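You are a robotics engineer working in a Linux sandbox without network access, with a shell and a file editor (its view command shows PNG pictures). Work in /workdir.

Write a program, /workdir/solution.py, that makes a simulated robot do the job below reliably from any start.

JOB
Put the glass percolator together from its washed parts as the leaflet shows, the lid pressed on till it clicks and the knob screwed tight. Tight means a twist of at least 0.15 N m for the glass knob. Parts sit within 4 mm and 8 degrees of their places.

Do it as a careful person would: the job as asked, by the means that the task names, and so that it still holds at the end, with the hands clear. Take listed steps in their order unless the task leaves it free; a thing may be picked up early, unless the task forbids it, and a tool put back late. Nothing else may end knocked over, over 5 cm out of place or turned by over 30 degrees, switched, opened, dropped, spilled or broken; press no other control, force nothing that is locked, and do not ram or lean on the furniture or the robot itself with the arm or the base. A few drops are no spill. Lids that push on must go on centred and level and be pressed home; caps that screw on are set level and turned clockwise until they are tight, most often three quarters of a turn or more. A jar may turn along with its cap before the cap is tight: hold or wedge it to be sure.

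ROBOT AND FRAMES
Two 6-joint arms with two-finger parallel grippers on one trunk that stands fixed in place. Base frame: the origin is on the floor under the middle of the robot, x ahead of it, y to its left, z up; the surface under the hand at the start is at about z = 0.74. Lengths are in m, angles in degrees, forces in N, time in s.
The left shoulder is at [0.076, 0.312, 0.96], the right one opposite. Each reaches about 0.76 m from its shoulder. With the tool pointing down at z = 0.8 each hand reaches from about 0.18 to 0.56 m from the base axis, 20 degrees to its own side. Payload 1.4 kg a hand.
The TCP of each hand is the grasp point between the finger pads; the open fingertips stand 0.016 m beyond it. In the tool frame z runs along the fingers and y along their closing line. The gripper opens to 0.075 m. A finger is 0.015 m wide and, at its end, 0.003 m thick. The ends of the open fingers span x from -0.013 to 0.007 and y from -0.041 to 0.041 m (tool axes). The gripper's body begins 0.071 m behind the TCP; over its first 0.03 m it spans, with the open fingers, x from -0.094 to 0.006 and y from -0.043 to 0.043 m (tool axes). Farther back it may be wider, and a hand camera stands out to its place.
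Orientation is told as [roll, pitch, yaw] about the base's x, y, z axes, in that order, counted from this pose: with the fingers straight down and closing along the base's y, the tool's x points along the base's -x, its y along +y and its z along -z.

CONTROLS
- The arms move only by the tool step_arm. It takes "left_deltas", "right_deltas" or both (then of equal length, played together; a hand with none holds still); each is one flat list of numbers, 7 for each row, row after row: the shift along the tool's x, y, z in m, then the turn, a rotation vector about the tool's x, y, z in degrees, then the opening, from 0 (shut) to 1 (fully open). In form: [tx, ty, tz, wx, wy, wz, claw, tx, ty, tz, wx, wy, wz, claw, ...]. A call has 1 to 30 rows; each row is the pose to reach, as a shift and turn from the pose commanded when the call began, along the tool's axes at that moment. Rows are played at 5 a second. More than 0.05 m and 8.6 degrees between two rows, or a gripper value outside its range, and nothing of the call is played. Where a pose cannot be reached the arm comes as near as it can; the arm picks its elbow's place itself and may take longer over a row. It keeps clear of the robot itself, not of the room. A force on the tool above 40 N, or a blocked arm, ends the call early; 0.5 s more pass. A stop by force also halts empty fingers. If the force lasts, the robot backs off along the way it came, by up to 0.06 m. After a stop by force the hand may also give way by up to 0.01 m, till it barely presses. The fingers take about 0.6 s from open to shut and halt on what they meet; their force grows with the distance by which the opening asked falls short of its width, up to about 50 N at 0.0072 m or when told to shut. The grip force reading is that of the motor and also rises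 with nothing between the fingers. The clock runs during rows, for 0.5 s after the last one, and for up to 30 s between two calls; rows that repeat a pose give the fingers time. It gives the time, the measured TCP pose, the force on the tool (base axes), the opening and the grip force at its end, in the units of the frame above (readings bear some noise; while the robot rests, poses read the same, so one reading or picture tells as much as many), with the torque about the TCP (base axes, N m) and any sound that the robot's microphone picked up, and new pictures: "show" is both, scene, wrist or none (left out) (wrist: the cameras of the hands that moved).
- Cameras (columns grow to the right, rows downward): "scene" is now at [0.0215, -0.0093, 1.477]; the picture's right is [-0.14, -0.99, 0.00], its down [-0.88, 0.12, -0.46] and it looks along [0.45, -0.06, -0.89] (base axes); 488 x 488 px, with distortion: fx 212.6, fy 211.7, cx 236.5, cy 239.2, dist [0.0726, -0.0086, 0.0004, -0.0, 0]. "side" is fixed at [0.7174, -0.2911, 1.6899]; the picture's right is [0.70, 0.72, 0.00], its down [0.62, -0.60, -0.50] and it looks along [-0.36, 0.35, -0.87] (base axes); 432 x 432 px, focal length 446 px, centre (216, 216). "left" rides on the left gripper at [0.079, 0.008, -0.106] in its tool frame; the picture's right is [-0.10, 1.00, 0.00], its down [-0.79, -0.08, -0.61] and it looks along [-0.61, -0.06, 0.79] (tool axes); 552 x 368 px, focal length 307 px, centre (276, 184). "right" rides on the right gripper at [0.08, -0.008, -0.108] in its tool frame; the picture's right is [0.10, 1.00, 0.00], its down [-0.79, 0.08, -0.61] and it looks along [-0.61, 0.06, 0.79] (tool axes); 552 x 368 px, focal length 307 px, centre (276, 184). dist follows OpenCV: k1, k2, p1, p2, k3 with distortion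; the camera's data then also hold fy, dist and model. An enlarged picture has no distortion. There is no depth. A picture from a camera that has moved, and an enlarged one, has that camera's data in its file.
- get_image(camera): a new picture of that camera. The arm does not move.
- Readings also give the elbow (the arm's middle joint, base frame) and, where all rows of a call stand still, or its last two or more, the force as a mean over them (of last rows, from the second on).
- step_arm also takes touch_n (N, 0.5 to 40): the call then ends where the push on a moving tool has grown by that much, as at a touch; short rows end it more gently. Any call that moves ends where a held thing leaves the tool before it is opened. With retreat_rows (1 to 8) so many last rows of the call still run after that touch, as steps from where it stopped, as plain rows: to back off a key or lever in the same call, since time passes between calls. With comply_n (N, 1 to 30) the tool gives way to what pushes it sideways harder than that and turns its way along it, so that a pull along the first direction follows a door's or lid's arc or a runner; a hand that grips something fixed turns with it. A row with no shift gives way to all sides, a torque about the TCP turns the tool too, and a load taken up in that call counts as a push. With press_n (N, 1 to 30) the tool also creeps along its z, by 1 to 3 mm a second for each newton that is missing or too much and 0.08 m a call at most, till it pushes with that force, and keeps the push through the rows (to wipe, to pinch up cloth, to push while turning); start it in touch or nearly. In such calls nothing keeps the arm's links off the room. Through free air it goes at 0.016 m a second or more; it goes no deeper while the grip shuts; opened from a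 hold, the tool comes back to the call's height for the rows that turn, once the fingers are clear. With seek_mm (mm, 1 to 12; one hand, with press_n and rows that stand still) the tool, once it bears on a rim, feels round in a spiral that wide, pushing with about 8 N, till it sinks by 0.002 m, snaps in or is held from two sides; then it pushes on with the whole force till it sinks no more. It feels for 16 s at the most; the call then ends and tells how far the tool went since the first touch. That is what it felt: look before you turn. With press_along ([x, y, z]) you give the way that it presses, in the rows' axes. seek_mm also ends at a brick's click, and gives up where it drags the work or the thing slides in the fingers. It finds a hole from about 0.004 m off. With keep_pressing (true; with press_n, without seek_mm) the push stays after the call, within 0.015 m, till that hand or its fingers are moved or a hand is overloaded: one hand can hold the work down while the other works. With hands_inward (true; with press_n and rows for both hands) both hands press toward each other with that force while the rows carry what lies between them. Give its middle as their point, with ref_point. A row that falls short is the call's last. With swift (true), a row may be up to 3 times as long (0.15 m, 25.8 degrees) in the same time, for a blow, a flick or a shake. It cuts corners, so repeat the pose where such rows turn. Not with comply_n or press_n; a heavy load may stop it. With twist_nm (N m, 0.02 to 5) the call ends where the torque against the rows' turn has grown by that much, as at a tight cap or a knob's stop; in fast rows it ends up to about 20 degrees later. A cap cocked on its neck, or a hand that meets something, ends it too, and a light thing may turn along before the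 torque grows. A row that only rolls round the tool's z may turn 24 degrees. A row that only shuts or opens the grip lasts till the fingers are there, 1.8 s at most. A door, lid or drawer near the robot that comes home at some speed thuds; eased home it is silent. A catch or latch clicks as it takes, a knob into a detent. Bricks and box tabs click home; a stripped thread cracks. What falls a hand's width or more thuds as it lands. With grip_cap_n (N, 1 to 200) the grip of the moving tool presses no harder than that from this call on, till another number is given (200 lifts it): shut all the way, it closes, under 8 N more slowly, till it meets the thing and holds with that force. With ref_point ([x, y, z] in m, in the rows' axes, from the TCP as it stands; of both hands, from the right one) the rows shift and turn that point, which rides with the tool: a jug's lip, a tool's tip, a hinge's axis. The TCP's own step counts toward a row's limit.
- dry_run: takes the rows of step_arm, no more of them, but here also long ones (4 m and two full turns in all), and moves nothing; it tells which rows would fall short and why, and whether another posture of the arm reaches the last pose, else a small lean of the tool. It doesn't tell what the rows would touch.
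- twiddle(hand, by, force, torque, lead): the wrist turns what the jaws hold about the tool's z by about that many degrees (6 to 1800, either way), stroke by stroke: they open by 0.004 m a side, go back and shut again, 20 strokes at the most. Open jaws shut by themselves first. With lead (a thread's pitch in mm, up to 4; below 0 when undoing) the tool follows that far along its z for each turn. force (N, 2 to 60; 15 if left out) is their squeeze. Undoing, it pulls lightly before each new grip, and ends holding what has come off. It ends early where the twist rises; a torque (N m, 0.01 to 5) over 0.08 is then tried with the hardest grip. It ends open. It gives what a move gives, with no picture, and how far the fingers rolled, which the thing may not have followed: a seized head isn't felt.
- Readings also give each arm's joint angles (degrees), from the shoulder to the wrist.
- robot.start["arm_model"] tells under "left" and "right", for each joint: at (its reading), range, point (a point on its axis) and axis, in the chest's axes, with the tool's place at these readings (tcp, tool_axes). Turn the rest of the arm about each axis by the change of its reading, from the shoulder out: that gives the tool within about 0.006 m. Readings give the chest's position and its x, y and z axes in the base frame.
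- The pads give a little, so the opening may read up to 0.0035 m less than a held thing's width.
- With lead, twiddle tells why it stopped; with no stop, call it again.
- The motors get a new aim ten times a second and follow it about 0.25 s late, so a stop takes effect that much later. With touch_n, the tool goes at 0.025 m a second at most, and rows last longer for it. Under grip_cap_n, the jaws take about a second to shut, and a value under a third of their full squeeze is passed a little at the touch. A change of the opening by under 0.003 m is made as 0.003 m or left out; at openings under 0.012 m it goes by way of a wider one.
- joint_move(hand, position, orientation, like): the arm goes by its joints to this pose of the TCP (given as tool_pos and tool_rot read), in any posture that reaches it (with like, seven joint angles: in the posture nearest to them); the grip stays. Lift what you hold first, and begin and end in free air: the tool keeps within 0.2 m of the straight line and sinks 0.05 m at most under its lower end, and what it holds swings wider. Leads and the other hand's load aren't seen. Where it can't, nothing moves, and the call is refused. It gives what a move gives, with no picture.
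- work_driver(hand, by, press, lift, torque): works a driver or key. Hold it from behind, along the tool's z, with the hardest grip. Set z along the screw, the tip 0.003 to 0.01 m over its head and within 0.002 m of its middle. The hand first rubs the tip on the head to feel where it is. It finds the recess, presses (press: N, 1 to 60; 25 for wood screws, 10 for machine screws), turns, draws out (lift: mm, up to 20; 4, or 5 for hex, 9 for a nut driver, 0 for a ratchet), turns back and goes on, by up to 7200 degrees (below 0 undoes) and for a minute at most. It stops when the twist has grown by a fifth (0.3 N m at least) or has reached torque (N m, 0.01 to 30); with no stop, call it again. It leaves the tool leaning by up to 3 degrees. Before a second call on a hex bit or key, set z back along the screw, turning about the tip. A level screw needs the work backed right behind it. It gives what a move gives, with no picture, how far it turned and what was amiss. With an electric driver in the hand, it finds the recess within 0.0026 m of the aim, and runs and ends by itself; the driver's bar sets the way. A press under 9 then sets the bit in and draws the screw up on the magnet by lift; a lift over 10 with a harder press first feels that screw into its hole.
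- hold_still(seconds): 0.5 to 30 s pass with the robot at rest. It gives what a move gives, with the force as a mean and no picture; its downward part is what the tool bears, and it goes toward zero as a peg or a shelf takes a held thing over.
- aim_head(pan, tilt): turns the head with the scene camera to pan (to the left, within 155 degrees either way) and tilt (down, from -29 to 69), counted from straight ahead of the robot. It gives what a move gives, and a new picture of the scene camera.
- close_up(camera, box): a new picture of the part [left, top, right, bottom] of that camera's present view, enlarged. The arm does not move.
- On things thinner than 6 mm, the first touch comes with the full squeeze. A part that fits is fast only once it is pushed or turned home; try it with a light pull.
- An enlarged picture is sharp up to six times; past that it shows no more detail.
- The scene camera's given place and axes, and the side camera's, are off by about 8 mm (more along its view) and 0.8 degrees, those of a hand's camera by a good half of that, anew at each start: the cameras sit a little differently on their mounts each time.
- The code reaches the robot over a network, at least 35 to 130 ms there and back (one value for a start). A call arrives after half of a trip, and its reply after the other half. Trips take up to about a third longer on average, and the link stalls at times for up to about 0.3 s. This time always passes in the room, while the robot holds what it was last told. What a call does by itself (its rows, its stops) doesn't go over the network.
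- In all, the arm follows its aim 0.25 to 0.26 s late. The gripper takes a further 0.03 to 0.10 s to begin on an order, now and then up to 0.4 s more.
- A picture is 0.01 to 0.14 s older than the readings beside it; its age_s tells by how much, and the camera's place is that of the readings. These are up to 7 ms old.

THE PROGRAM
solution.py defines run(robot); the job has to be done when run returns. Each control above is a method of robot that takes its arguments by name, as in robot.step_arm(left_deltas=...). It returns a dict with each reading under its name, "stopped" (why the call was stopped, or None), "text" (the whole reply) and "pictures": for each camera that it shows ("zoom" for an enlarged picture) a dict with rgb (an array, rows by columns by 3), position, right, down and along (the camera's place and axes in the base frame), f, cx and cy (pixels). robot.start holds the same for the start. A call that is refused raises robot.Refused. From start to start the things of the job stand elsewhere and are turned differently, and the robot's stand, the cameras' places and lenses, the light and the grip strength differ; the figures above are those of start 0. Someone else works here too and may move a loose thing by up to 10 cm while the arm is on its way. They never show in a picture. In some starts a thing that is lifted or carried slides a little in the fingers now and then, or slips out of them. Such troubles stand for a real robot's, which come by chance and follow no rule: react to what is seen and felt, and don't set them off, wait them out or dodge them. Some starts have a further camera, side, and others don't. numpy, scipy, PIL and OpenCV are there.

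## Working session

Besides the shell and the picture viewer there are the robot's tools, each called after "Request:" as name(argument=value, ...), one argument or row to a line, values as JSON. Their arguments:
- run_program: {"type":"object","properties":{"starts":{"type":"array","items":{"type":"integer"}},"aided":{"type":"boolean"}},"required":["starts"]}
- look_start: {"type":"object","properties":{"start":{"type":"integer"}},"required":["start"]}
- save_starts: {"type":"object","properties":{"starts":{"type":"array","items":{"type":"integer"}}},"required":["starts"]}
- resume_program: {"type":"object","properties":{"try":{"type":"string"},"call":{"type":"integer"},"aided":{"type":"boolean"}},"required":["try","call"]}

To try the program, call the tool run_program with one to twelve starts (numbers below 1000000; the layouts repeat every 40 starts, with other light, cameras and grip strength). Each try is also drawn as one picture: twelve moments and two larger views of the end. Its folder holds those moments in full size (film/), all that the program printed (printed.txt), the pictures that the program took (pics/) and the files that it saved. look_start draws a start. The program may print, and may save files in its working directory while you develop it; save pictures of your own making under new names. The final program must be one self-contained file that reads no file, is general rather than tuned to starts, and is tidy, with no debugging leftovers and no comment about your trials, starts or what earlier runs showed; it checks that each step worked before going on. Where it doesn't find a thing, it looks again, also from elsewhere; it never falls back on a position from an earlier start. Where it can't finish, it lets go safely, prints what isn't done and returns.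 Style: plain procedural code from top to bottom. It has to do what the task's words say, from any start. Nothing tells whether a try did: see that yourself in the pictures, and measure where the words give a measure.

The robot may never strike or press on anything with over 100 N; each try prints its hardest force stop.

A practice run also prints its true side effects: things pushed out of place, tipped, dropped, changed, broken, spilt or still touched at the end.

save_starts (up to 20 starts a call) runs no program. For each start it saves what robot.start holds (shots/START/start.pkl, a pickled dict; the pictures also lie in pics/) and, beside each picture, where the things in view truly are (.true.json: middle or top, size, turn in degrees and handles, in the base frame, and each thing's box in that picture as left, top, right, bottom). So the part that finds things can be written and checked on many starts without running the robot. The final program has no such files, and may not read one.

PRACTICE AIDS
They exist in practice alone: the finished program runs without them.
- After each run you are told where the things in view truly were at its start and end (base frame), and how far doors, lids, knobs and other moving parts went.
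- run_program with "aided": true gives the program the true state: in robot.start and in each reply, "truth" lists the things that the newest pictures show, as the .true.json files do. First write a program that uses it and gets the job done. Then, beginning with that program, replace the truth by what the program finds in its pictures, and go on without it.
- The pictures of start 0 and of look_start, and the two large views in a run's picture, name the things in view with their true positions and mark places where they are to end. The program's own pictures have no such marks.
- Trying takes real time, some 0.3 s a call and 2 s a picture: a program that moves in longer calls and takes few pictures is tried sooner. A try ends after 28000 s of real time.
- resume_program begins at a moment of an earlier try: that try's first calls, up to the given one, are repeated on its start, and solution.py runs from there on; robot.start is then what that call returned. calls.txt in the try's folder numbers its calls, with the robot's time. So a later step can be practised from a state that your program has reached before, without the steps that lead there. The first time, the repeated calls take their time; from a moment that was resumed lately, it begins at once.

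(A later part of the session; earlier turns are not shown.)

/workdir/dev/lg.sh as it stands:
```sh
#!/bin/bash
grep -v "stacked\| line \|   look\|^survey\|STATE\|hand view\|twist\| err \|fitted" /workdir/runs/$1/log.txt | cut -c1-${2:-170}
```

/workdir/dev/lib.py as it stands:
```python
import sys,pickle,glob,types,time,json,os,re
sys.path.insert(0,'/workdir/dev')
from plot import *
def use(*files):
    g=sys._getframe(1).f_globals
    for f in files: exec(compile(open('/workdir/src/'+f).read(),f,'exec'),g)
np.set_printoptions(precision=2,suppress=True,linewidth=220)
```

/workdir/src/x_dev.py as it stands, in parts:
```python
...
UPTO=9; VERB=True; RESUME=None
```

Request:
resume_program(
  try="037_start6",
  call=430,
  aided=true,
)

```text
start 6: the program ran to its end; ended at 1097 s after 320 calls; force stops 0; side effects: none; picture: runs/043_start6/film.png
truly, at the start (base frame, m): percolator pot middle [0.453, -0.078, 0.806], turned -92.0 degrees; pump stem middle [0.518, 0.212, 0.811], turned 28.0 degrees; basket spring middle [0.415, 0.059, 0.749], turned 65.0 degrees; brass collar middle [0.338, 0.013, 0.744], turned 108.0 degrees; coffee basket middle [0.526, -0.306, 0.758], turned 104.0 degrees; mesh filter middle [0.346, -0.068, 0.75], turned 76.0 degrees; spreader plate middle [0.617, 0.183, 0.748], turned -94.0 degrees; sealing ring middle [0.319, 0.24, 0.762], turned -106.0 degrees; pot lid middle [0.384, -0.275, 0.756], turned -2.0 degrees; glass knob middle [0.547, -0.087, 0.754], turned 44.0 degrees; draining board middle [0.333, 0.288, 0.75], turned -106.0 degrees
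truly, at the end (base frame, m): percolator pot middle [0.453, -0.079, 0.806], turned -93.0 degrees; pump stem middle [0.453, -0.066, 0.815], turned 10.0 degrees; basket spring middle [0.452, -0.066, 0.811], turned 99.0 degrees; brass collar middle [0.453, -0.066, 0.824], turned 135.0 degrees; coffee basket middle [0.452, -0.066, 0.847], turned 135.0 degrees; mesh filter middle [0.452, -0.066, 0.841], turned 7.0 degrees; spreader plate middle [0.452, -0.065, 0.872], turned -126.0 degrees; sealing ring middle [0.454, -0.066, 0.885], turned -115.0 degrees; pot lid middle [0.454, -0.066, 0.881], turned 54.0 degrees; glass knob middle [0.454, -0.066, 0.901], turned 140.0 degrees; draining board middle [0.333, 0.288, 0.75], turned -106.0 degrees
The percolator is put together.
END 1123s [('stem', 4, 0), ('spring', 62, 0), ('collar', 80, 0), ('basket', 89, 0), ('filter', 91, 0), ('plate', 125, 0), ('lid', 125, 0), ('ring', 143, 0), ('knob', 147, 0)]
```

```bash
cd /workdir && dev/lg.sh 043_start6 200; grep twist runs/043_start6/log.txt | tail -12 | cut -c1-220; cat > src/y_t.py <<'E'
RESUME=('037_start10',619); UPTO=9
E
dev/b.sh x_dev.py y_t.py
```

```text
  437 route knob cost=5.88 left=0.0 yaw=-80.57 pitch=20.0 goal=[ 0.43 -0.24  0.74  9.23 20.  ]
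  452 picked knob grasp=[-4.19  0.08 21.28] open=36.8 pitch=19.38 roll=0.15 true-pot [ 96.59 -20.79] z 45 tilt 0 | bel [ 97.25 -21.47  42.76] F [ 2.  0. -1.] yaws [44.0, 62.0, -92.0]
  456 down knob  true-pot [ -15.41 -178.79] z 0 tilt 1 | bel [ -14.69 -179.52   -1.52] F [-4.  0.  0.] yaws [134.0, 62.0, -92.0]
  458 route knob cost=0.01 left=0.0 yaw=9.02 pitch=-22.0 goal=0.0
  470 picked knob grasp=[ 1.49 -0.1  20.2 ] open=37.0 pitch=-22.65 roll=0.27 true-pot [ -13.41 -177.79] z 49 tilt 1 | bel [ -11.51 -179.4    46.35] F [-1. -0. -0.] yaws [134.0, 62.0, -92.0]
  495 entered knob ok=1.0 true-pot [-0.41  0.21] z 154 tilt 0 | bel [ -0.61   0.47 153.4 ] F [ 2.  1. -0.] yaws [157.0, 62.0, -92.0]
  496 lowered knob  true-pot [-0.41  0.21] z 154 tilt 0 | bel [ -0.61   0.47 153.4 ] F [ 2.  1. -0.] yaws [157.0, 62.0, -92.0]
  499 released knob  true-pot [-0.41  0.21] z 153 tilt 0 F [ 0. -0.  0.] yaws [157.0, 62.0, -92.0]
  501 stroke knob left=0.0 pitch=-10.0 first=91.83 last=-28.17
  747 tight knob  true-pot [0.38 1.22] z 147 tilt 0 F [-1. -1.  0.] yaws [140.0, 54.0, -93.0]
PRINT 749 The percolator is put together.
PRINT 750 END 1123s [('stem', 4, 0), ('spring', 62, 0), ('collar', 80, 0), ('basket', 89, 0), ('filter', 91, 0), ('plate', 125, 0), ('lid', 125, 0), ('ring', 143, 0), ('knob', 147, 0)]
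peak MB 327
  555 twist knob by=12.0 torque=0.05 extra=-0.04 force=16.0 true-pot [-0.41  1.21] z 151 tilt 0 F [-3. -2. 15.] yaws [-78.0, 62.0, -92.0]
  576 twist knob by=12.0 torque=0.09 extra=0.01 force=16.0 true-pot [-0.41  1.21] z 151 tilt 0 F [-2. -0. 15.] yaws [164.0, 62.0, -92.0]
  597 twist knob by=12.0 torque=0.06 extra=-0.01 force=16.0 true-pot [-0.41  1.21] z 150 tilt 0 F [-4. -3. 16.] yaws [47.0, 62.0, -92.0]
  628 twist knob by=12.0 torque=0.09 extra=0.01 force=16.0 true-pot [-0.41  1.21] z 149 tilt 0 F [-4. -3. 15.] yaws [-71.0, 62.0, -92.0]
  656 twist knob by=12.0 torque=0.07 extra=-0.0 force=16.0 true-pot [0.59 1.21] z 149 tilt 0 F [-4. -2. 15.] yaws [171.0, 62.0, -92.0]
  677 twist knob by=12.0 torque=0.04 extra=-0.03 force=16.0 true-pot [0.59 1.21] z 148 tilt 0 F [-5. -2. 13.] yaws [53.0, 61.0, -92.0]
  699 twist knob by=12.0 torque=0.05 extra=-0.02 force=16.0 true-pot [0.59 1.21] z 147 tilt 0 F [-4. -3. 14.] yaws [-65.0, 61.0, -92.0]
  719 twist knob by=12.0 torque=0.06 extra=-0.01 force=16.0 true-pot [0.38 1.22] z 147 tilt 0 F [-3. -2. 13.] yaws [176.0, 61.0, -93.0]
  734 twist knob by=108.0 torque=0.19 extra=0.12 force=16.0 true-pot [0.38 1.22] z 147 tilt 0 F [ 2.  2. 16.] yaws [154.0, 61.0, -93.0]
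  737 twist knob by=96.0 torque=0.27 extra=0.2 force=27.0 true-pot [-0.62  1.22] z 147 tilt 0 F [ 1.  0. 25.] yaws [149.0, 60.0, -93.0]
  739 twist knob by=90.0 torque=0.26 extra=0.2 force=27.0 true-pot [-0.62  1.22] z 147 tilt 0 F [ 1.  1. 26.] yaws [145.0, 57.0, -93.0]
  741 twist knob by=84.0 torque=0.31 extra=0.24 force=27.0 true-pot [0.38 1.22] z 147 tilt 0 F [-1. -0. 25.] yaws [141.0, 54.0, -93.0]
```

Request:
resume_program(
  try="037_start10",
  call=619,
  aided=true,
)

```text
start 10: the program ran to its end; ended at 1380 s after 388 calls; force stops 0; side effects: none; picture: runs/044_start10/film.png
truly, at the start (base frame, m): percolator pot middle [0.44, -0.02, 0.806], turned 113.0 degrees; pump stem middle [0.206, 0.272, 0.811], turned 140.0 degrees; basket spring middle [0.264, 0.538, 0.749], turned -60.0 degrees; brass collar middle [0.378, 0.319, 0.744], turned -177.0 degrees; coffee basket middle [0.502, 0.133, 0.758], turned -116.0 degrees; mesh filter middle [0.687, 0.103, 0.75], turned -66.0 degrees; spreader plate middle [0.526, 0.312, 0.748], turned -80.0 degrees; sealing ring middle [0.202, 0.395, 0.762], turned -33.0 degrees; pot lid middle [0.331, 0.229, 0.756], turned -15.0 degrees; glass knob middle [0.723, 0.179, 0.754], turned -81.0 degrees; draining board middle [0.159, 0.421, 0.75], turned -33.0 degrees; leaflet middle [0.588, 0.48, 0.873], turned -43.0 degrees
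truly, at the end (base frame, m): percolator pot middle [0.44, -0.019, 0.806], turned 111.0 degrees; spreader plate middle [0.443, -0.03, 0.872], turned -123.0 degrees; sealing ring middle [0.444, -0.031, 0.885], turned 131.0 degrees; pot lid middle [0.444, -0.031, 0.881], turned -23.0 degrees; glass knob middle [0.444, -0.031, 0.901], turned -134.0 degrees; draining board middle [0.157, 0.419, 0.75], turned -33.0 degrees
glass knob: the glass knob does not go on
The percolator is put together.
END 817s [('stem', 4, 0), ('spring', 62, 0), ('collar', 80, 0), ('basket', 89, 0), ('filter', 91, 0), ('plate', 125, 0), ('lid', 125, 0), ('ring', 143, 0), ('knob', 147, 0)]
```

```bash
cd /workdir && dev/lg.sh 044_start10 220; grep " line " runs/044_start10/log.txt | cut -c1-200
```

```text
  619 route knob cost=4.75 left=1.0 yaw=-11.57 pitch=-46.0 goal=[  0.58   0.18   0.74 -13.   -46.  ]
  656 picked knob grasp=[ 9.89  0.2  14.01] open=36.7 pitch=-46.8 roll=-0.27 true-pot [277.39 210.86] z 36 tilt 1 | bel [288.04 206.41  40.15] F [ 4. -2. -0.] yaws [-81.0, -10.0, 113.0]
  659 down knob  true-pot [131.39 221.86] z 0 tilt 0 | bel [139.33 219.11  -0.02] F [ 1. -1.  0.] yaws [-82.0, -10.0, 113.0]
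  661 route knob cost=0.03 left=1.0 yaw=-12.88 pitch=-22.0 goal=0.0
  676 picked knob grasp=[ 3.73  0.13 21.6 ] open=36.7 pitch=-22.5 roll=-0.16 true-pot [128.39 222.86] z 41 tilt 0 | bel [135.56 220.87  41.43] F [-2. -0.  0.] yaws [-82.0, -10.0, 113.0]
  699 entered knob ok=0.0 true-pot [-1.61 -0.14] z 156 tilt 0 | bel [  0.46  -0.19 156.65] F [ 1. -0.  1.] yaws [-111.0, -10.0, 113.0]
  700 lowered knob  true-pot [-1.61 -0.14] z 156 tilt 0 | bel [  0.46  -0.19 156.65] F [ 1. -0.  1.] yaws [-111.0, -10.0, 113.0]
PRINT 700 glass knob: the glass knob does not go on
  701 trouble knob  true-pot [-1.61 -0.14] z 156 tilt 0 | bel [  0.46  -0.19 156.65] F [ 1. -0.  1.] yaws [-111.0, -10.0, 113.0]
  731 entered knob ok=1.0 true-pot [-0.61 -1.14] z 156 tilt 0 | bel [ -0.46  -0.74 155.92] F [-1. -0. -0.] yaws [-111.0, -10.0, 113.0]
  732 lowered knob  true-pot [-0.61 -1.14] z 156 tilt 0 | bel [ -0.46  -0.74 155.92] F [-1. -0. -0.] yaws [-111.0, -10.0, 113.0]
  735 released knob  true-pot [ 0.39 -0.14] z 153 tilt 0 F [ 1. -0.  0.] yaws [-111.0, -10.0, 113.0]
  737 stroke knob left=0.0 pitch=-16.0 first=79.34 last=-10.66
  1004 tight knob  true-pot [-0.23 -0.98] z 147 tilt 0 F [-0. -1. -1.] yaws [-134.0, -23.0, 111.0]
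PRINT 1006 The percolator is put together.
PRINT 1007 END 817s [('stem', 4, 0), ('spring', 62, 0), ('collar', 80, 0), ('basket', 89, 0), ('filter', 91, 0), ('plate', 125, 0), ('lid', 125, 0), ('ring', 143, 0), ('knob', 147, 0)]
peak MB 390
  683 line knob step=[ 0.2   1.12 -0.25] miss=1.54 q=[42.05 40.26 61.19 51.9  91.48  0.4 ]
  695 line knob step=[-0.06  1.06 -0.13] miss=0.55 q=[42.25 40.25 61.47 51.74 91.48  0.4 ]
  722 line knob step=[-0.1   0.38 -0.32] miss=1.38 q=[42.33 40.53 62.05 51.13 91.59  0.8 ]
  727 line knob step=[-0.08  0.39 -0.  ] miss=0.62 q=[42.23 40.51 62.07 50.86 91.59  0.8 ]
```

```bash
cd /workdir && echo > src/y_t.py; dev/b.sh x_dev.py y_t.py
```

```text
(no output)
```

Request:
run_program(
  starts=[4,13,14,16,18,19,21,24],
  aided=true,
)

```text
start 4: the program ran to its end; ended at 902 s after 666 calls; force stops 0; side effects: none; picture: runs/045_start4/film.png
truly, at the start (base frame, m): percolator pot middle [0.404, -0.108, 0.806], turned 115.0 degrees; pump stem middle [0.501, 0.248, 0.811], turned -145.0 degrees; basket spring middle [0.477, 0.184, 0.749], turned 28.0 degrees; brass collar middle [0.614, 0.113, 0.744], turned -98.0 degrees; coffee basket middle [0.461, -0.354, 0.758], turned -25.0 degrees; mesh filter middle [0.58, -0.495, 0.75], turned 136.0 degrees; spreader plate middle [0.544, 0.011, 0.748], turned 111.0 degrees; sealing ring middle [0.332, 0.061, 0.762], turned -88.0 degrees; pot lid middle [0.575, -0.229, 0.756], turned 69.0 degrees; glass knob middle [0.381, -0.474, 0.754], turned -82.0 degrees; draining board middle [0.33, 0.111, 0.75], turned -88.0 degrees
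truly, at the end (base frame, m): percolator pot middle [0.403, -0.11, 0.806], turned 110.0 degrees; pump stem middle [0.406, -0.122, 0.815], turned 166.0 degrees; basket spring middle [0.405, -0.121, 0.811], turned -28.0 degrees; brass collar middle [0.406, -0.122, 0.824], turned -149.0 degrees; coffee basket middle [0.405, -0.122, 0.847], turned 5.0 degrees; mesh filter middle [0.406, -0.121, 0.841], turned 158.0 degrees; spreader plate middle [0.406, -0.122, 0.872], turned 87.0 degrees; sealing ring middle [0.408, -0.121, 0.885], turned -95.0 degrees; pot lid middle [0.407, -0.122, 0.881], turned 71.0 degrees; glass knob middle [0.407, -0.122, 0.901], turned -49.0 degrees
The percolator is put together.
END 1117s [('stem', 4, 0), ('spring', 62, 0), ('collar', 80, 0), ('basket', 89, 0), ('filter', 91, 0), ('plate', 125, 0), ('lid', 125, 0), ('ring', 143, 0), ('knob', 147, 0)]

start 13: the program ran to its end; ended at 947 s after 660 calls; force stops 0; side effects: none; picture: runs/045_start13/film.png
truly, at the start (base frame, m): percolator pot middle [0.481, -0.051, 0.806], turned 31.0 degrees; pump stem middle [0.494, 0.257, 0.811], turned 156.0 degrees; basket spring middle [0.361, 0.082, 0.749], turned -98.0 degrees; brass collar middle [0.508, 0.115, 0.744], turned 17.0 degrees; coffee basket middle [0.386, -0.563, 0.758], turned -139.0 degrees; mesh filter middle [0.405, -0.362, 0.75], turned -146.0 degrees; spreader plate middle [0.601, 0.127, 0.748], turned 130.0 degrees; sealing ring middle [0.345, 0.148, 0.762], turned -107.0 degrees; pot lid middle [0.402, -0.233, 0.756], turned 163.0 degrees; glass knob middle [0.387, -0.447, 0.754], turned -163.0 degrees; draining board middle [0.36, 0.196, 0.75], turned -107.0 degrees
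truly, at the end (base frame, m): percolator pot middle [0.478, -0.057, 0.806], turned 24.0 degrees; pump stem middle [0.465, -0.063, 0.815], turned 115.0 degrees; basket spring middle [0.464, -0.063, 0.811], turned -170.0 degrees; brass collar middle [0.465, -0.063, 0.824], turned -3.0 degrees; coffee basket middle [0.465, -0.063, 0.847], turned -78.0 degrees; mesh filter middle [0.465, -0.062, 0.841], turned -114.0 degrees; spreader plate middle [0.465, -0.063, 0.872], turned 98.0 degrees; sealing ring middle [0.467, -0.063, 0.885], turned -141.0 degrees; pot lid middle [0.466, -0.063, 0.881], turned 127.0 degrees; glass knob middle [0.466, -0.063, 0.901], turned -136.0 degrees
pot lid: the pot lid is not where it was
The percolator is put together.
END 1160s [('stem', 4, 0), ('spring', 62, 0), ('collar', 80, 0), ('basket', 89, 0), ('filter', 91, 0), ('plate', 125, 0), ('lid', 125, 0), ('ring', 143, 0), ('knob', 147, 0)]

start 14: the program ran to its end; ended at 1008 s after 726 calls; force stops 0; side effects: none; picture: runs/045_start14/film.png
truly, at the start (base frame, m): percolator pot middle [0.407, 0.022, 0.806], turned -86.0 degrees; pump stem middle [0.223, 0.155, 0.811], turned -68.0 degrees; basket spring middle [0.452, 0.353, 0.749], turned -128.0 degrees; brass collar middle [0.4, 0.464, 0.744], turned -113.0 degrees; coffee basket middle [0.285, -0.029, 0.758], turned 59.0 degrees; mesh filter middle [0.528, -0.136, 0.75], turned 55.0 degrees; spreader plate middle [0.431, 0.175, 0.748], turned 100.0 degrees; sealing ring middle [0.328, 0.2, 0.762], turned -88.0 degrees; pot lid middle [0.261, -0.224, 0.756], turned -89.0 degrees; glass knob middle [0.268, -0.339, 0.754], turned -37.0 degrees; draining board middle [0.326, 0.25, 0.75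], turned -88.0 degrees
truly, at the end (base frame, m): percolator pot middle [0.405, 0.023, 0.806], turned -87.0 degrees; pump stem middle [0.403, 0.035, 0.815], turned -85.0 degrees; basket spring middle [0.403, 0.036, 0.811], turned 140.0 degrees; brass collar middle [0.403, 0.035, 0.824], turned 136.0 degrees; coffee basket middle [0.403, 0.035, 0.847], turned 53.0 degrees; mesh filter middle [0.403, 0.035, 0.841], turned 109.0 degrees; spreader plate middle [0.403, 0.035, 0.872], turned 80.0 degrees; sealing ring middle [0.405, 0.035, 0.885], turned -155.0 degrees; pot lid middle [0.405, 0.036, 0.881], turned -57.0 degrees; glass knob middle [0.405, 0.036, 0.901], turned -95.0 degrees; draining board middle [0.331, 0.244, 0.75], turned -87.0 degrees
glass knob: the glass knob does not go on
The percolator is put together.
END 1186s [('stem', 4, 0), ('spring', 62, 0), ('collar', 80, 0), ('basket', 89, 0), ('filter', 91, 0), ('plate', 125, 0), ('lid', 125, 0), ('ring', 143, 0), ('knob', 147, 0)]

start 16: the program ran to its end; ended at 1196 s after 839 calls; force stops 0; side effects: none; picture: runs/045_start16/film.png
truly, at the start (base frame, m): percolator pot middle [0.489, -0.069, 0.806], turned -59.0 degrees; pump stem middle [0.266, -0.022, 0.811], turned -109.0 degrees; basket spring middle [0.431, 0.169, 0.749], turned 117.0 degrees; brass collar middle [0.255, 0.122, 0.744], turned 14.0 degrees; coffee basket middle [0.491, -0.515, 0.758], turned 68.0 degrees; mesh filter middle [0.448, -0.304, 0.75], turned 113.0 degrees; spreader plate middle [0.508, 0.232, 0.748], turned -104.0 degrees; sealing ring middle [0.375, 0.084, 0.762], turned -90.0 degrees; pot lid middle [0.301, -0.123, 0.756], turned -93.0 degrees; glass knob middle [0.259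, -0.305, 0.754], turned 146.0 degrees; draining board middle [0.374, 0.134, 0.75], turned -90.0 degrees
truly, at the end (base frame, m): percolator pot middle [0.483, -0.074, 0.806], turned -69.0 degrees; pump stem middle [0.478, -0.062, 0.815], turned -143.0 degrees; basket spring middle [0.477, -0.062, 0.811], turned 120.0 degrees; brass collar middle [0.477, -0.062, 0.824], turned -59.0 degrees; coffee basket middle [0.478, -0.062, 0.847], turned 114.0 degrees; mesh filter middle [0.478, -0.062, 0.841], turned 133.0 degrees; spreader plate middle [0.477, -0.062, 0.872], turned -145.0 degrees; sealing ring middle [0.478, -0.063, 0.885], turned -104.0 degrees; pot lid middle [0.479, -0.063, 0.881], turned -147.0 degrees; glass knob middle [0.479, -0.063, 0.901], turned 165.0 degrees
The percolator is put together.
END 1331s [('stem', 4, 0), ('spring', 62, 0), ('collar', 80, 0), ('basket', 89, 0), ('filter', 91, 0), ('plate', 125, 0), ('lid', 125, 0), ('ring', 143, 0), ('knob', 147, 0)]

start 18: the program ran to its end; ended at 1030 s after 695 calls; force stops 0; side effects: none; picture: runs/045_start18/film.png
truly, at the start (base frame, m): percolator pot middle [0.303, 0.082, 0.806], turned -93.0 degrees; pump stem middle [0.466, 0.077, 0.811], turned -1.0 degrees; basket spring middle [0.405, 0.157, 0.749], turned 36.0 degrees; brass collar middle [0.572, 0.223, 0.744], turned -113.0 degrees; coffee basket middle [0.533, -0.135, 0.758], turned 74.0 degrees; mesh filter middle [0.297, -0.344, 0.75], turned -70.0 degrees; spreader plate middle [0.579, 0.128, 0.748], turned 129.0 degrees; sealing ring middle [0.427, 0.32, 0.762], turned -97.0 degrees; pot lid middle [0.41, -0.106, 0.756], turned -41.0 degrees; glass knob middle [0.515, -0.22, 0.754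], turned -106.0 degrees; draining board middle [0.433, 0.37, 0.75], turned -97.0 degrees
truly, at the end (base frame, m): percolator pot middle [0.302, 0.081, 0.806], turned -94.0 degrees; pump stem middle [0.302, 0.093, 0.815], turned -15.0 degrees; brass collar middle [0.302, 0.094, 0.824], turned 167.0 degrees; coffee basket middle [0.302, 0.093, 0.847], turned 113.0 degrees; mesh filter middle [0.301, 0.093, 0.841], turned 74.0 degrees; spreader plate middle [0.302, 0.093, 0.872], turned 105.0 degrees; sealing ring middle [0.303, 0.093, 0.885], turned -152.0 degrees; pot lid middle [0.303, 0.093, 0.881], turned -26.0 degrees; glass knob middle [0.303, 0.093, 0.901], turned -76.0 degrees; draining board middle [0.433, 0.37, 0.75], turned -97.0 degrees
The percolator is put together.
END 1223s [('stem', 4, 0), ('spring', 62, 0), ('collar', 80, 0), ('basket', 89, 0), ('filter', 91, 0), ('plate', 125, 0), ('lid', 125, 0), ('ring', 143, 0), ('knob', 147, 0)]

start 19: the program ran to its end; ended at 1644 s after 996 calls; force stops 0; side effects: none; picture: runs/045_start19/film.png
truly, at the start (base frame, m): percolator pot middle [0.449, -0.001, 0.806], turned -133.0 degrees; pump stem middle [0.524, 0.234, 0.811], turned -57.0 degrees; basket spring middle [0.406, 0.364, 0.749], turned -100.0 degrees; brass collar middle [0.548, 0.144, 0.744], turned 28.0 degrees; coffee basket middle [0.4, -0.203, 0.758], turned 66.0 degrees; mesh filter middle [0.482, -0.314, 0.75], turned 52.0 degrees; spreader plate middle [0.551, 0.343, 0.748], turned 17.0 degrees; sealing ring middle [0.341, 0.184, 0.762], turned -109.0 degrees; pot lid middle [0.355, -0.339, 0.756], turned -166.0 degrees; glass knob middle [0.514, -0.394, 0.754], turned -118.0 degrees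; draining board middle [0.357, 0.231, 0.75], turned -109.0 degrees
truly, at the end (base frame, m): percolator pot middle [0.449, -0.001, 0.806], turned -133.0 degrees; pump stem middle [0.456, 0.008, 0.815], turned -88.0 degrees; basket spring middle [0.456, 0.008, 0.811], turned -150.0 degrees; brass collar middle [0.456, 0.008, 0.824], turned -29.0 degrees; coffee basket middle [0.456, 0.008, 0.847], turned 88.0 degrees; mesh filter middle [0.456, 0.008, 0.841], turned 93.0 degrees; spreader plate middle [0.457, 0.008, 0.872], turned -24.0 degrees; sealing ring middle [0.471, 0.008, 0.893], turned -110.0 degrees; pot lid middle [0.458, 0.008, 0.881], turned -119.0 degrees; glass knob middle [0.514, -0.394, 0.754], turned -118.0 degrees; draining board middle [0.357, 0.231, 0.75], turned -109.0 degrees
brass collar: the brass collar is not where it was
sealing ring: the sealing ring is not in its place
sealing ring: the sealing ring is nowhere to be seen
sealing ring: the sealing ring is nowhere to be seen
sealing ring: no hand can take the sealing ring where it is
sealing ring: the sealing ring is nowhere to be seen
sealing ring: the sealing ring is nowhere to be seen
sealing ring: the sealing ring is nowhere to be seen
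sealing ring: the sealing ring is nowhere to be seen
giving up: the sealing ring could not be fitted
not done: sealing ring, glass knob
END 1244s [('stem', 4, 0), ('spring', 62, 0), ('collar', 80, 0), ('basket', 89, 0), ('filter', 91, 0), ('plate', 125, 0), ('lid', 125, 0), ('ring', 137, 34), ('knob', 0, 0)]

start 21: the program ran to its end; ended at 1469 s after 947 calls; force stops 0; side effects: none; picture: runs/045_start21/film.png
truly, at the start (base frame, m): percolator pot middle [0.431, -0.065, 0.806], turned -90.0 degrees; pump stem middle [0.58, 0.03, 0.811], turned 170.0 degrees; basket spring middle [0.392, 0.251, 0.749], turned -151.0 degrees; brass collar middle [0.447, 0.058, 0.744], turned -111.0 degrees; coffee basket middle [0.545, -0.134, 0.758], turned -82.0 degrees; mesh filter middle [0.385, -0.374, 0.75], turned 68.0 degrees; spreader plate middle [0.28, 0.143, 0.748], turned 89.0 degrees; sealing ring middle [0.376, 0.105, 0.762], turned -89.0 degrees; pot lid middle [0.302, -0.193, 0.756], turned 112.0 degrees; glass knob middle [0.449, -0.22, 0.754], turned 12.0 degrees; draining board middle [0.375, 0.155, 0.75], turned -89.0 degrees
truly, at the end (base frame, m): percolator pot middle [0.432, -0.062, 0.806], turned -93.0 degrees; pump stem middle [0.431, -0.05, 0.815], turned 180.0 degrees; basket spring middle [0.431, -0.05, 0.811], turned 49.0 degrees; brass collar middle [0.431, -0.05, 0.824], turned -18.0 degrees; coffee basket middle [0.431, -0.05, 0.847], turned -81.0 degrees; mesh filter middle [0.431, -0.05, 0.841], turned 108.0 degrees; spreader plate middle [0.431, -0.05, 0.872], turned 108.0 degrees; sealing ring middle [0.433, -0.05, 0.885], turned -145.0 degrees; pot lid middle [0.433, -0.05, 0.881], turned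 115.0 degrees; glass knob middle [0.433, -0.05, 0.901], turned -25.0 degrees
mesh filter: the mesh filter is not where it was
mesh filter: the mesh filter is not where it was
spreader plate: the spreader plate is not where it was
glass knob: the glass knob is not where it was
glass knob: the glass knob is not where it was
glass knob: the pot is not where it was
glass knob: the pot is not where it was
The percolator is put together.
END 1599s [('stem', 4, 0), ('spring', 62, 0), ('collar', 80, 0), ('basket', 89, 0), ('filter', 91, 0), ('plate', 125, 0), ('lid', 125, 0), ('ring', 143, 0), ('knob', 147, 0)]

start 24: the program ran to its end; ended at 940 s after 675 calls; force stops 0; side effects: none; picture: runs/045_start24/film.png
truly, at the start (base frame, m): percolator pot middle [0.443, -0.133, 0.806], turned -126.0 degrees; pump stem middle [0.221, -0.207, 0.811], turned -96.0 degrees; basket spring middle [0.263, 0.159, 0.749], turned 28.0 degrees; brass collar middle [0.505, 0.151, 0.744], turned 0.0 degrees; coffee basket middle [0.494, -0.312, 0.758], turned -106.0 degrees; mesh filter middle [0.448, -0.457, 0.75], turned -61.0 degrees; spreader plate middle [0.254, -0.114, 0.748], turned 116.0 degrees; sealing ring middle [0.399, 0.035, 0.762], turned -58.0 degrees; pot lid middle [0.278, -0.424, 0.756], turned 0.0 degrees; glass knob middle [0.296, -0.59, 0.754], turned -154.0 degrees; draining board middle [0.372, 0.077, 0.75], turned -58.0 degrees
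truly, at the end (base frame, m): percolator pot middle [0.443, -0.133, 0.806], turned -127.0 degrees; pump stem middle [0.45, -0.121, 0.815], turned -32.0 degrees; basket spring middle [0.45, -0.121, 0.811], turned 2.0 degrees; brass collar middle [0.451, -0.121, 0.824], turned -31.0 degrees; coffee basket middle [0.45, -0.121, 0.847], turned -81.0 degrees; mesh filter middle [0.45, -0.121, 0.841], turned -12.0 degrees; spreader plate middle [0.451, -0.121, 0.872], turned 64.0 degrees; sealing ring middle [0.451, -0.123, 0.885], turned -95.0 degrees; pot lid middle [0.451, -0.122, 0.881], turned 75.0 degrees; glass knob middle [0.451, -0.122, 0.901], turned -97.0 degrees
The percolator is put together.
END 1171s [('stem', 4, 0), ('spring', 62, 0), ('collar', 80, 0), ('basket', 89, 0), ('filter', 91, 0), ('plate', 125, 0), ('lid', 125, 0), ('ring', 143, 0), ('knob', 147, 0)]
```

```bash
cd /workdir && dev/lg.sh 045_start19 200 | sed -n '/ring/,$p' | tail -42; cat dev/pv.py
```

```text
  463 ring ring flat=0.09 caught=0.31 height=169.05 tilt_=[28.86 -0.6 ] true-pot [13.95  0.37] z 137 tilt 34 F [-1.  2. -1.]
  467 ring ring flat=0.11 caught=0.22 height=150.68 tilt_=[13.15 -2.75] true-pot [13.95  0.37] z 137 tilt 34 F [ 1. -1. -0.]
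PRINT 467 sealing ring: the sealing ring is not in its place
  468 trouble ring  true-pot [13.95  0.37] z 137 tilt 34 F [ 1. -1. -0.]
  487 ring ring flat=0.06 caught=0.32 height=165.74 tilt_=[28.77 -0.15] true-pot [13.95  0.37] z 137 tilt 34 F [-1.  0.  1.]
  491 ring ring flat=0.09 caught=0.28 height=158.08 tilt_=[28.42 -4.18] true-pot [13.95  0.37] z 137 tilt 34 F [-2.  1. -2.]
  495 ring ring flat=0.04 caught=0.25 height=149.39 tilt_=[14.58  1.78] true-pot [13.95  0.37] z 137 tilt 34 F [ 2. -2.  1.]
PRINT 543 sealing ring: the sealing ring is nowhere to be seen
  544 trouble ring  true-pot [13.95  0.37] z 137 tilt 34 F [-2.  0. -1.]
  562 ring ring flat=0.08 caught=0.28 height=158.59 tilt_=[27.31 -2.11] true-pot [13.95  0.37] z 137 tilt 34 F [-0. -0.  0.]
  566 ring ring flat=0.09 caught=0.26 height=157.8 tilt_=[27.98 -3.21] true-pot [13.95  0.37] z 137 tilt 34 F [-2.  2. -2.]
  570 ring ring flat=0.04 caught=0.24 height=152.43 tilt_=[11.73  2.27] true-pot [13.95  0.37] z 137 tilt 34 F [-2.  1. -1.]
PRINT 618 sealing ring: the sealing ring is nowhere to be seen
  619 trouble ring  true-pot [13.95  0.37] z 137 tilt 34 F [-3.  0. -1.]
  637 ring ring flat=0.08 caught=0.25 height=156.34 tilt_=[  6.16 -15.54] true-pot [13.95  0.37] z 137 tilt 34 F [-2.  1. -0.]
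  641 ring ring flat=0.09 caught=0.26 height=157.49 tilt_=[28.11 -3.51] true-pot [13.95  0.37] z 137 tilt 34 F [-1.  1. -1.]
  645 ring ring flat=0.04 caught=0.24 height=148.25 tilt_=[10.68 -4.59] true-pot [13.95  0.37] z 137 tilt 34 F [ 2. -1. -1.]
PRINT 693 sealing ring: no hand can take the sealing ring where it is
  694 trouble ring  true-pot [13.95  0.37] z 137 tilt 34 F [-2.  0. -2.]
  712 ring ring flat=0.07 caught=0.25 height=155.85 tilt_=[  5.79 -15.72] true-pot [13.95  0.37] z 137 tilt 34 F [-1.  1. -1.]
  716 ring ring flat=0.11 caught=0.27 height=157.05 tilt_=[28.01 -3.59] true-pot [13.95  0.37] z 137 tilt 34 F [-2.  2. -1.]
  720 ring ring flat=0.04 caught=0.22 height=150.09 tilt_=[11.61  5.43] true-pot [13.95  0.37] z 137 tilt 34 F [ 0.  0. -0.]
PRINT 768 sealing ring: the sealing ring is nowhere to be seen
  769 trouble ring  true-pot [13.95  0.37] z 137 tilt 34 F [-2.  1. -0.]
  787 ring ring flat=0.06 caught=0.24 height=160.73 tilt_=[28.95 -4.14] true-pot [13.95  0.37] z 137 tilt 34 F [ 0.  1. -1.]
  791 ring ring flat=0.08 caught=0.26 height=157.18 tilt_=[28.09 -3.5 ] true-pot [13.95  0.37] z 137 tilt 34 F [ 0.  0. -1.]
  795 ring ring flat=0.07 caught=0.24 height=148.88 tilt_=[14.23  0.71] true-pot [13.95  0.37] z 137 tilt 34 F [ 1. -1.  0.]
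PRINT 843 sealing ring: the sealing ring is nowhere to be seen
  844 trouble ring  true-pot [13.95  0.37] z 137 tilt 34 F [-1. -1. -1.]
  862 ring ring flat=0.06 caught=0.29 height=164.71 tilt_=[28.71 -0.46] true-pot [13.95  0.37] z 137 tilt 34 F [-2.  2. -1.]
  866 ring ring flat=0.1 caught=0.27 height=157.41 tilt_=[28.06 -3.5 ] true-pot [13.95  0.37] z 137 tilt 34 F [-1.  1. -1.]
  870 ring ring flat=0.04 caught=0.22 height=151.22 tilt_=[-13.35  -8.27] true-pot [13.95  0.37] z 137 tilt 34 F [-1.  1. -1.]
PRINT 918 sealing ring: the sealing ring is nowhere to be seen
  919 trouble ring  true-pot [13.95  0.37] z 137 tilt 34 F [-3.  0. -1.]
  937 ring ring flat=0.08 caught=0.25 height=155.65 tilt_=[  5.72 -15.72] true-pot [13.95  0.37] z 137 tilt 34 F [-2.  2. -2.]
  941 ring ring flat=0.13 caught=0.26 height=157.81 tilt_=[27.88 -2.9 ] true-pot [13.95  0.37] z 137 tilt 34 F [ 2. -3.  2.]
  945 ring ring flat=0.06 caught=0.23 height=148.35 tilt_=[10.04 -5.76] true-pot [13.95  0.37] z 137 tilt 34 F [-2.  0. -1.]
PRINT 993 sealing ring: the sealing ring is nowhere to be seen
  994 trouble ring  true-pot [13.95  0.37] z 137 tilt 34 F [-2.  1. -0.]
PRINT 995 not done: sealing ring, glass knob
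PRINT 996 END 1244s [('stem', 4, 0), ('spring', 62, 0), ('collar', 80, 0), ('basket', 89, 0), ('filter', 91, 0), ('plate', 125, 0), ('lid', 125, 0), ('ring', 137, 34), ('knob', 0, 0)]
peak MB 499
from lib import *
d=sorted(glob.glob('/workdir/runs/*'))[-1] if sys.argv[1]=='-' else sorted(glob.glob('/workdir/runs/'+sys.argv[1]+'*'))[0]
P=pickle.load(open(d+'/pics.pkl','rb'))
if len(sys.argv)==2: print(d,[(i,t) for i,(t,_) in enumerate(P)]); sys.exit()
idx=[]
for a in sys.argv[2].split(','):
    if re.match(r'^-?\d+$',a): idx.append(int(a))
    elif re.match(r'^-?\d*:-?\d*$',a): idx+=list(range(len(P)))[slice(*[int(x) if x else None for x in a.split(':')])]
    else: idx+=[i for i,(t,_) in enumerate(P) if re.search(a,t)]
ims=[]
for i in idx:
    im=cv2.imdecode(P[i][1],1)
    if im.shape[1]==552: im=np.ascontiguousarray(im[::-1,::-1])
    cv2.putText(im,'%d %s'%(i,P[i][0]),(4,18),0,0.6,(255,255,0),2); ims.append(im)
n=int(sys.argv[3]) if len(sys.argv)>3 else 4
sheet(ims,'/workdir/tmp/a.png',min(n,len(ims)),min(1,1600/(552*n)))
```

```bash
cd /workdir && dev/lg.sh 045_start21 190
```

```text
mount 0.84
mount 0.9
  20 route stem cost=1.35 left=1.0 yaw=-27.16 pitch=-34.0 goal=0.0
  35 picked stem grasp=[55.6  -0.11 96.85] open=6.8 pitch=-33.89 roll=-0.02 true-pot [149.   83.2] z 52 tilt 0 | bel [151.55  79.54  54.72] F [-2.  0. -2.]
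  55 entered stem ok=1.0 true-pot [-3.   2.2] z 25 tilt 1 | bel [-2.75  0.51 24.68] F [-2.  2. -1.]
  57 lowered stem  true-pot [-1.   1.2] z 5 tilt 0 | bel [0.46 0.32 5.19] F [ 1. -1. -1.]
  60 released stem  true-pot [-1.   2.2] z 4 tilt 0 F [ 0.  0. -1.]
  62 route spring cost=3.96 left=1.0 yaw=83.45 pitch=-22.0 goal=0.0
  tipped basket spring s0.35 at [386.9  256.38 739.68] axis [ 0.19  0.98 -0.02]
  80 picked spring grasp=[ 3.92  0.08 20.69] open=12.9 pitch=-22.5 roll=-0.03 true-pot [-36.  303.2] z 45 tilt 0 | bel [-37.74 301.37  41.63] F [0. 1. 0.]
  105 entered spring ok=1.0 true-pot [0.  1.2] z 142 tilt 0 | bel [ -1.16   1.42 141.27] F [-3.  2. -1.]
  107 lowered spring  true-pot [0.  1.2] z 78 tilt 1 | bel [ 0.93  0.09 77.79] F [ 1. -1. -0.]
  110 released spring  true-pot [-1.   2.2] z 62 tilt 0 F [-0.  1. -1.]
  113 route collar cost=3.72 left=1.0 yaw=-106.52 pitch=-40.0 goal=0.0
  127 picked collar grasp=[ 2.7  -0.06 19.17] open=18.4 pitch=-39.19 roll=0.52 true-pot [ 19.  110.2] z 47 tilt 0 | bel [ 18.83 107.16  46.12] F [-0.  0. -1.]
  146 entered collar ok=1.0 true-pot [-2.   2.2] z 141 tilt 2 | bel [ -1.3    1.52 141.67] F [ 1. -0. -0.]
  148 lowered collar  true-pot [-1.   1.2] z 100 tilt 0 | bel [ 0.18  0.9  99.73] F [-0.  0. -1.]
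  151 released collar  true-pot [-1.   1.2] z 80 tilt 0 F [ 1. -1. -0.]
  154 route basket cost=0.15 left=0.0 yaw=34.52 pitch=-22.0 goal=0.0
  170 picked basket grasp=[ 9.47  0.11 38.54] open=11.7 pitch=-21.85 roll=-0.24 true-pot [  72.  -109.8] z 47 tilt 0 | bel [111.83 -83.66  46.16] F [-0.  0.  0.]
  189 entered basket ok=1.0 true-pot [-2.   1.2] z 138 tilt 2 | bel [ -2.08   0.82 139.46] F [-1. -0. -1.]
  191 lowered basket  true-pot [-3.   1.2] z 90 tilt 1 | bel [-0.99  0.7  89.57] F [ 1. -1. -0.]
  194 released basket  true-pot [-2.   1.2] z 89 tilt 0 F [1. 1. 0.]
  197 route filter cost=0.48 left=0.0 yaw=-11.82 pitch=-22.0 goal=0.0
  tipped mesh filter s0.45 at [ 395.18 -349.98  768.66] axis [-0.04 -0.11 -0.99]
PRINT 200 mesh filter: the mesh filter is not where it was
  201 trouble filter  true-pot [ -46.  -320.8] z 0 tilt 0 F [-0. -1.  1.]
  213 route filter cost=0.78 left=0.0 yaw=-41.81 pitch=-22.0 goal=0.0
  tipped mesh filter s0.27 at [ 401.37 -344.04  770.64] axis [-0.25 -0.71 -0.66]
PRINT 216 mesh filter: the mesh filter is not where it was
  217 trouble filter  true-pot [ -46.  -320.8] z 0 tilt 0 F [ 1. -0. -1.]
  274 route filter cost=0.84 left=0.0 yaw=22.42 pitch=-22.0 goal=0.0
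  286 picked filter grasp=[ 2.49 -0.09 22.12] open=20.0 pitch=-21.79 roll=0.17 true-pot [ -41.  -321.8] z 48 tilt 1 | bel [   1.26 -297.63   48.17] F [-0. -0.  0.]
  311 entered filter ok=1.0 true-pot [-1.   0.2] z 119 tilt 1 | bel [ -1.67  -0.71 119.63] F [-2. -2. -1.]
  313 lowered filter  true-pot [0.  0.2] z 98 tilt 1 | bel [ 0.23 -0.2  98.93] F [-1. -2. -0.]
  316 released filter  true-pot [-2.   0.2] z 91 tilt 0 F [ 2. -0. -0.]
  319 route plate cost=0.14 left=0.0 yaw=79.12 pitch=-22.0 goal=0.0
  tipped spreader plate s0.37 at [300.32 155.71 765.96] axis [-0.42 -0.07 -0.9 ]
PRINT 322 spreader plate: the spreader plate is not where it was
  323 trouble plate  true-pot [-151.   196.2] z 0 tilt 0 F [-1.  2.  0.]
  336 route plate cost=0.3 left=1.0 yaw=-64.61 pitch=-22.0 goal=0.0
  350 picked plate grasp=[ 2.87 -0.   20.84] open=17.0 pitch=-22.0 roll=0.22 true-pot [-151.   196.2] z 46 tilt 0 | bel [-149.06  194.18   45.24] F [-1. -0. -1.]
  411 entered plate ok=1.0 true-pot [-2.   0.2] z 140 tilt 1 | bel [ -2.67  -0.31 140.53] F [-2.  2. -1.]
  413 lowered plate  true-pot [-2.   0.2] z 124 tilt 1 | bel [ -2.25  -0.37 125.55] F [ 1. -1.  1.]
  416 released plate  true-pot [-1.   1.2] z 125 tilt 0 F [0. 0. 0.]
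  419 route lid cost=0.04 left=1.0 yaw=-63.98 pitch=-22.0 goal=0.0
  435 picked lid grasp=[ 8.76 -0.09 35.7 ] open=28.9 pitch=-22.22 roll=0.29 true-pot [-131.  -139.8] z 36 tilt 1 | bel [-133.55 -140.58   37.32] F [ 1. -2. -2.]
  454 entered lid ok=1.0 true-pot [-1.   2.2] z 128 tilt 1 | bel [ -0.47   0.59 128.07] F [-1.  0. -2.]
  455 lowered lid  true-pot [-1.   2.2] z 128 tilt 1 | bel [ -0.47   0.59 128.07] F [-1.  0. -2.]
  !! 459 None ['heard: snap']
  461 pressed lid force=17.0 true-pot [0.  1.2] z 125 tilt 0 | bel [ -1.07   0.39 123.98] F [ 3. -3.  3.]
  464 released lid  true-pot [0.  1.2] z 125 tilt 0 F [-2.  2. -1.]
  465 route ring cost=0.3 left=1.0 yaw=-16.11 pitch=-22.0 goal=0.0
  478 picked ring grasp=[-0.91 16.86 12.56] open=5.1 pitch=-22.54 roll=-1.15 true-pot [-51.  155.2] z 67 tilt 1 | bel [-49.3  154.55  67.14] F [ 0.  0. -0.]
  493 entered ring ok=1.0 true-pot [-1.   1.2] z 161 tilt 4 | bel [ -1.01   0.13 161.91] F [-2.  2. -1.]
  494 lowered ring  true-pot [0.  1.2] z 161 tilt 4 | bel [ -1.01   0.13 161.91] F [-2.  2. -1.]
  497 released ring  true-pot [0.  1.2] z 145 tilt 16 F [1. 0. 0.]
  502 ring ring flat=0.07 caught=0.63 height=150.96 tilt_=[-12.41  10.03] true-pot [0.  1.2] z 145 tilt 16 F [-3.  2. -1.]
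  525 ring ring flat=0.06 caught=0.67 height=150.75 tilt_=[-9.71 10.93] true-pot [0.  1.2] z 145 tilt 15 F [ 2. -1. -0.]
  535 ring ring flat=0.62 caught=0.32 height=152.74 tilt_=[-21.46   0.42] true-pot [1.  1.2] z 143 tilt 0 F [ 0.  0. -1.]
  535 route knob cost=0.06 left=0.0 yaw=12.59 pitch=-22.0 goal=0.0
  tipped glass knob s0.29 at [ 442.45 -206.42  771.59] axis [ 0.96  0.27 -0.  ]
PRINT 540 glass knob: the glass knob is not where it was
  541 trouble knob  true-pot [  19.  -167.8] z 0 tilt 0 F [-1.  1. -1.] yaws [12.0, 133.0, -90.0]
  554 route knob cost=0.44 left=0.0 yaw=-17.4 pitch=-22.0 goal=0.0
  tipped glass knob s0.20 at [ 435.07 -233.58  751.16] axis [0.22 0.98 0.05]
PRINT 557 glass knob: the glass knob is not where it was
  558 trouble knob  true-pot [  19.  -167.8] z 0 tilt 0 F [ 1. -0. -0.] yaws [12.0, 133.0, -90.0]
  619 route knob cost=0.49 left=0.0 yaw=43.64 pitch=-22.0 goal=0.0
  632 picked knob grasp=[ 3.22  0.01 20.79] open=36.9 pitch=-22.91 roll=-0.29 true-pot [  19.  -167.8] z 45 tilt 0 | bel [  61.25 -143.75   44.85] F [ 0. -0. -1.] yaws [12.0, 133.0, -90.0]
PRINT 636 glass knob: the pot is not where it was
  637 trouble knob  true-pot [-39.  -63.8] z 182 tilt 1 | bel [  3.36 -40.43 181.74] F [ 1.  1. -2.] yaws [4.0, 133.0, -90.0]
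PRINT 654 glass knob: the pot is not where it was
  655 trouble knob  true-pot [-44.  -64.8] z 181 tilt 1 | bel [ -1.96 -40.72 180.45] F [ 1.  0. -1.] yaws [3.0, 133.0, -90.0]
  670 down knob  true-pot [-131.  -422.8] z 0 tilt 0 | bel [ -88.21 -402.72   -0.43] F [-4.  1.  5.] yaws [-74.0, 133.0, -90.0]
  672 route knob cost=0.08 left=0.0 yaw=-43.04 pitch=-22.0 goal=0.0
  684 picked knob grasp=[ 2.93 -0.11 20.84] open=36.9 pitch=-22.06 roll=0.4 true-pot [-129.  -423.8] z 45 tilt 0 | bel [ -87.47 -403.68   45.75] F [-1.  0. -2.] yaws [-75.0, 133.0, -90.0]
  707 entered knob ok=1.0 true-pot [-1.   1.2] z 155 tilt 0 | bel [ -0.07   1.12 154.94] F [-1. -0. -1.] yaws [2.0, 133.0, -90.0]
  708 lowered knob  true-pot [-1.   1.2] z 155 tilt 0 | bel [ -0.07   1.12 154.94] F [-1. -0. -1.] yaws [2.0, 133.0, -90.0]
  711 released knob  true-pot [0.  1.2] z 153 tilt 0 F [-0. -0. -1.] yaws [2.0, 133.0, -90.0]
  713 stroke knob left=0.0 pitch=-10.0 first=94.36 last=-25.64
  944 tight knob  true-pot [0.38 0.22] z 147 tilt 0 F [-1. -1. -1.] yaws [-25.0, 115.0, -93.0]
PRINT 946 The percolator is put together.
PRINT 947 END 1599s [('stem', 4, 0), ('spring', 62, 0), ('collar', 80, 0), ('basket', 89, 0), ('filter', 91, 0), ('plate', 125, 0), ('lid', 125, 0), ('ring', 143, 0), ('knob', 147, 0)]
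peak MB 493
```

```bash
cd /workdir && grep -v "^survey\|STATE" runs/045_start19/log.txt | sed -n '/route ring/,/PRINT 467/p' | cut -c1-200; python3 dev/pv.py 045_start19 | cut -c1-3000 | tr '(' '\n' | grep -i "ring" | head -30 | tr '\n' ' '
```

```text
  389 route ring cost=0.02 left=1.0 yaw=-25.54 pitch=-22.0 goal=0.0
   look sealing ring s0.94 d [-2.65 -1.57 -0.79] tilt [ 0.28 -0.32]
   look sealing ring s0.92 d [-0.15 -0.28 -0.03] tilt [ 0.24 -0.34]
   look sealing ring s0.91 d [-0.25 -0.45 -0.04] tilt [ 0.32 -0.3 ]
   look sealing ring s0.94 d [ 2.33 -1.52  1.08] tilt [-1.83 -3.11]
  405 picked ring grasp=[-1.05 17.12 11.93] open=5.1 pitch=-22.5 roll=-3.72 true-pot [-112.05  175.37] z 68 tilt 4 | bel [-114.29  171.48   66.5 ] F [0. 0. 1.]
   look sealing ring s0.93 d [ 0.04 -0.04 -0.03] tilt [2.16 2.91]
   look pot lid s0.66 d [-3.61 -4.27 -1.4 ] tilt [0.24 0.03]
   look sealing ring s0.88 d [-0.03  0.02  0.03] tilt [2.2  3.28]
   look pot lid s0.66 d [0.9  0.17 0.71] tilt [-0.02  0.02]
  412 line ring step=[-0.08  0.96  0.19] miss=0.81 q=[35.98 38.72 65.83 52.32 83.41  1.9 ]
   look sealing ring s0.88 d [ 0.01 -0.01 -0.01] tilt [2.36 3.19]
   look pot lid s0.64 d [-0.45  0.23 -0.01] tilt [ 0.04 -0.03]
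  415 line ring step=[0.01 0.96 0.09] miss=0.38 q=[35.89 38.71 65.83 52.53 83.4   1.9 ]
  419 entered ring ok=1.0 true-pot [-0.05  1.37] z 159 tilt 4 | bel [ -0.01   0.7  160.9 ] F [-1.  1. -0.]
  420 lowered ring  true-pot [-0.05  1.37] z 159 tilt 4 | bel [ -0.01   0.7  160.9 ] F [-1.  1. -0.]
  423 released ring  true-pot [0.95 0.37] z 143 tilt 17 F [-3.  1. -1.]
   look pot lid s0.63 d [0.9  0.7  0.12] tilt [ 0.04 -0.  ]
   look pot lid s0.65 d [ 0.09  0.89 -0.06] tilt [-0.14 -0.15]
  428 ring ring flat=0.05 caught=0.81 height=151.55 tilt_=[  6.12 -16.18] true-pot [0.95 0.37] z 143 tilt 17 F [ 0. -0. -1.]
   look pot lid s0.73 d [-0.44 -0.83  0.28] tilt [-0.03 -0.15]
  439 ring ring flat=0.12 caught=0.82 height=151.35 tilt_=[-14.72 -10.56] true-pot [-0.05  0.37] z 143 tilt 18 F [ 2. -2.  2.]
   look pot lid s0.59 d [0.24 0.02 0.51] tilt [-0.05 -0.12]
  446 ring ring flat=0.08 caught=0.31 height=166.23 tilt_=[28.5  -1.22] true-pot [12.95  0.37] z 137 tilt 34 F [ 0. -0. -0.]
   look pot lid s0.62 d [-0.14  1.25 -0.55] tilt [ 0.05 -0.35]
  450 ring ring flat=0.1 caught=0.84 height=151.82 tilt_=[31.88 -1.91] true-pot [12.95  0.37] z 137 tilt 34 F [-2.  2. -1.]
   look pot lid s0.59 d [ 0.36 -0.42 -0.13] tilt [ 0.04 -0.15]
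  459 ring ring flat=0.07 caught=0.26 height=155.58 tilt_=[  5.57 -15.78] true-pot [13.95  0.37] z 137 tilt 34 F [-1.  1.  0.]
   look pot lid s0.61 d [-0.27  0.13 -0.04] tilt [ 0.06 -0.28]
  463 ring ring flat=0.09 caught=0.31 height=169.05 tilt_=[28.86 -0.6 ] true-pot [13.95  0.37] z 137 tilt 34 F [-1.  2. -1.]
   look pot lid s0.60 d [-0.16 -0.5   0.16] tilt [0.07 0.11]
  467 ring ring flat=0.11 caught=0.22 height=150.68 tilt_=[13.15 -2.75] true-pot [13.95  0.37] z 137 tilt 34 F [ 1. -1. -0.]
PRINT 467 sealing ring: the sealing ring is not in its place
15, 'basket spring 0.53'),  16, 'basket spring 0.56'),  17, 'basket spring 0.52'),  18, 'basket spring 0.55'),  19, 'picked basket spring'),  20, 'basket spring 0.50'),  23, 'basket spring 0.52'),  25, 'basket spring 0.54'),  27, 'basket spring 0.54'),  29, 'entered basket spring'),  30, 'lowered basket spring'),  31, 'released basket spring'),  34, 'in basket spring 0.34'),  
```

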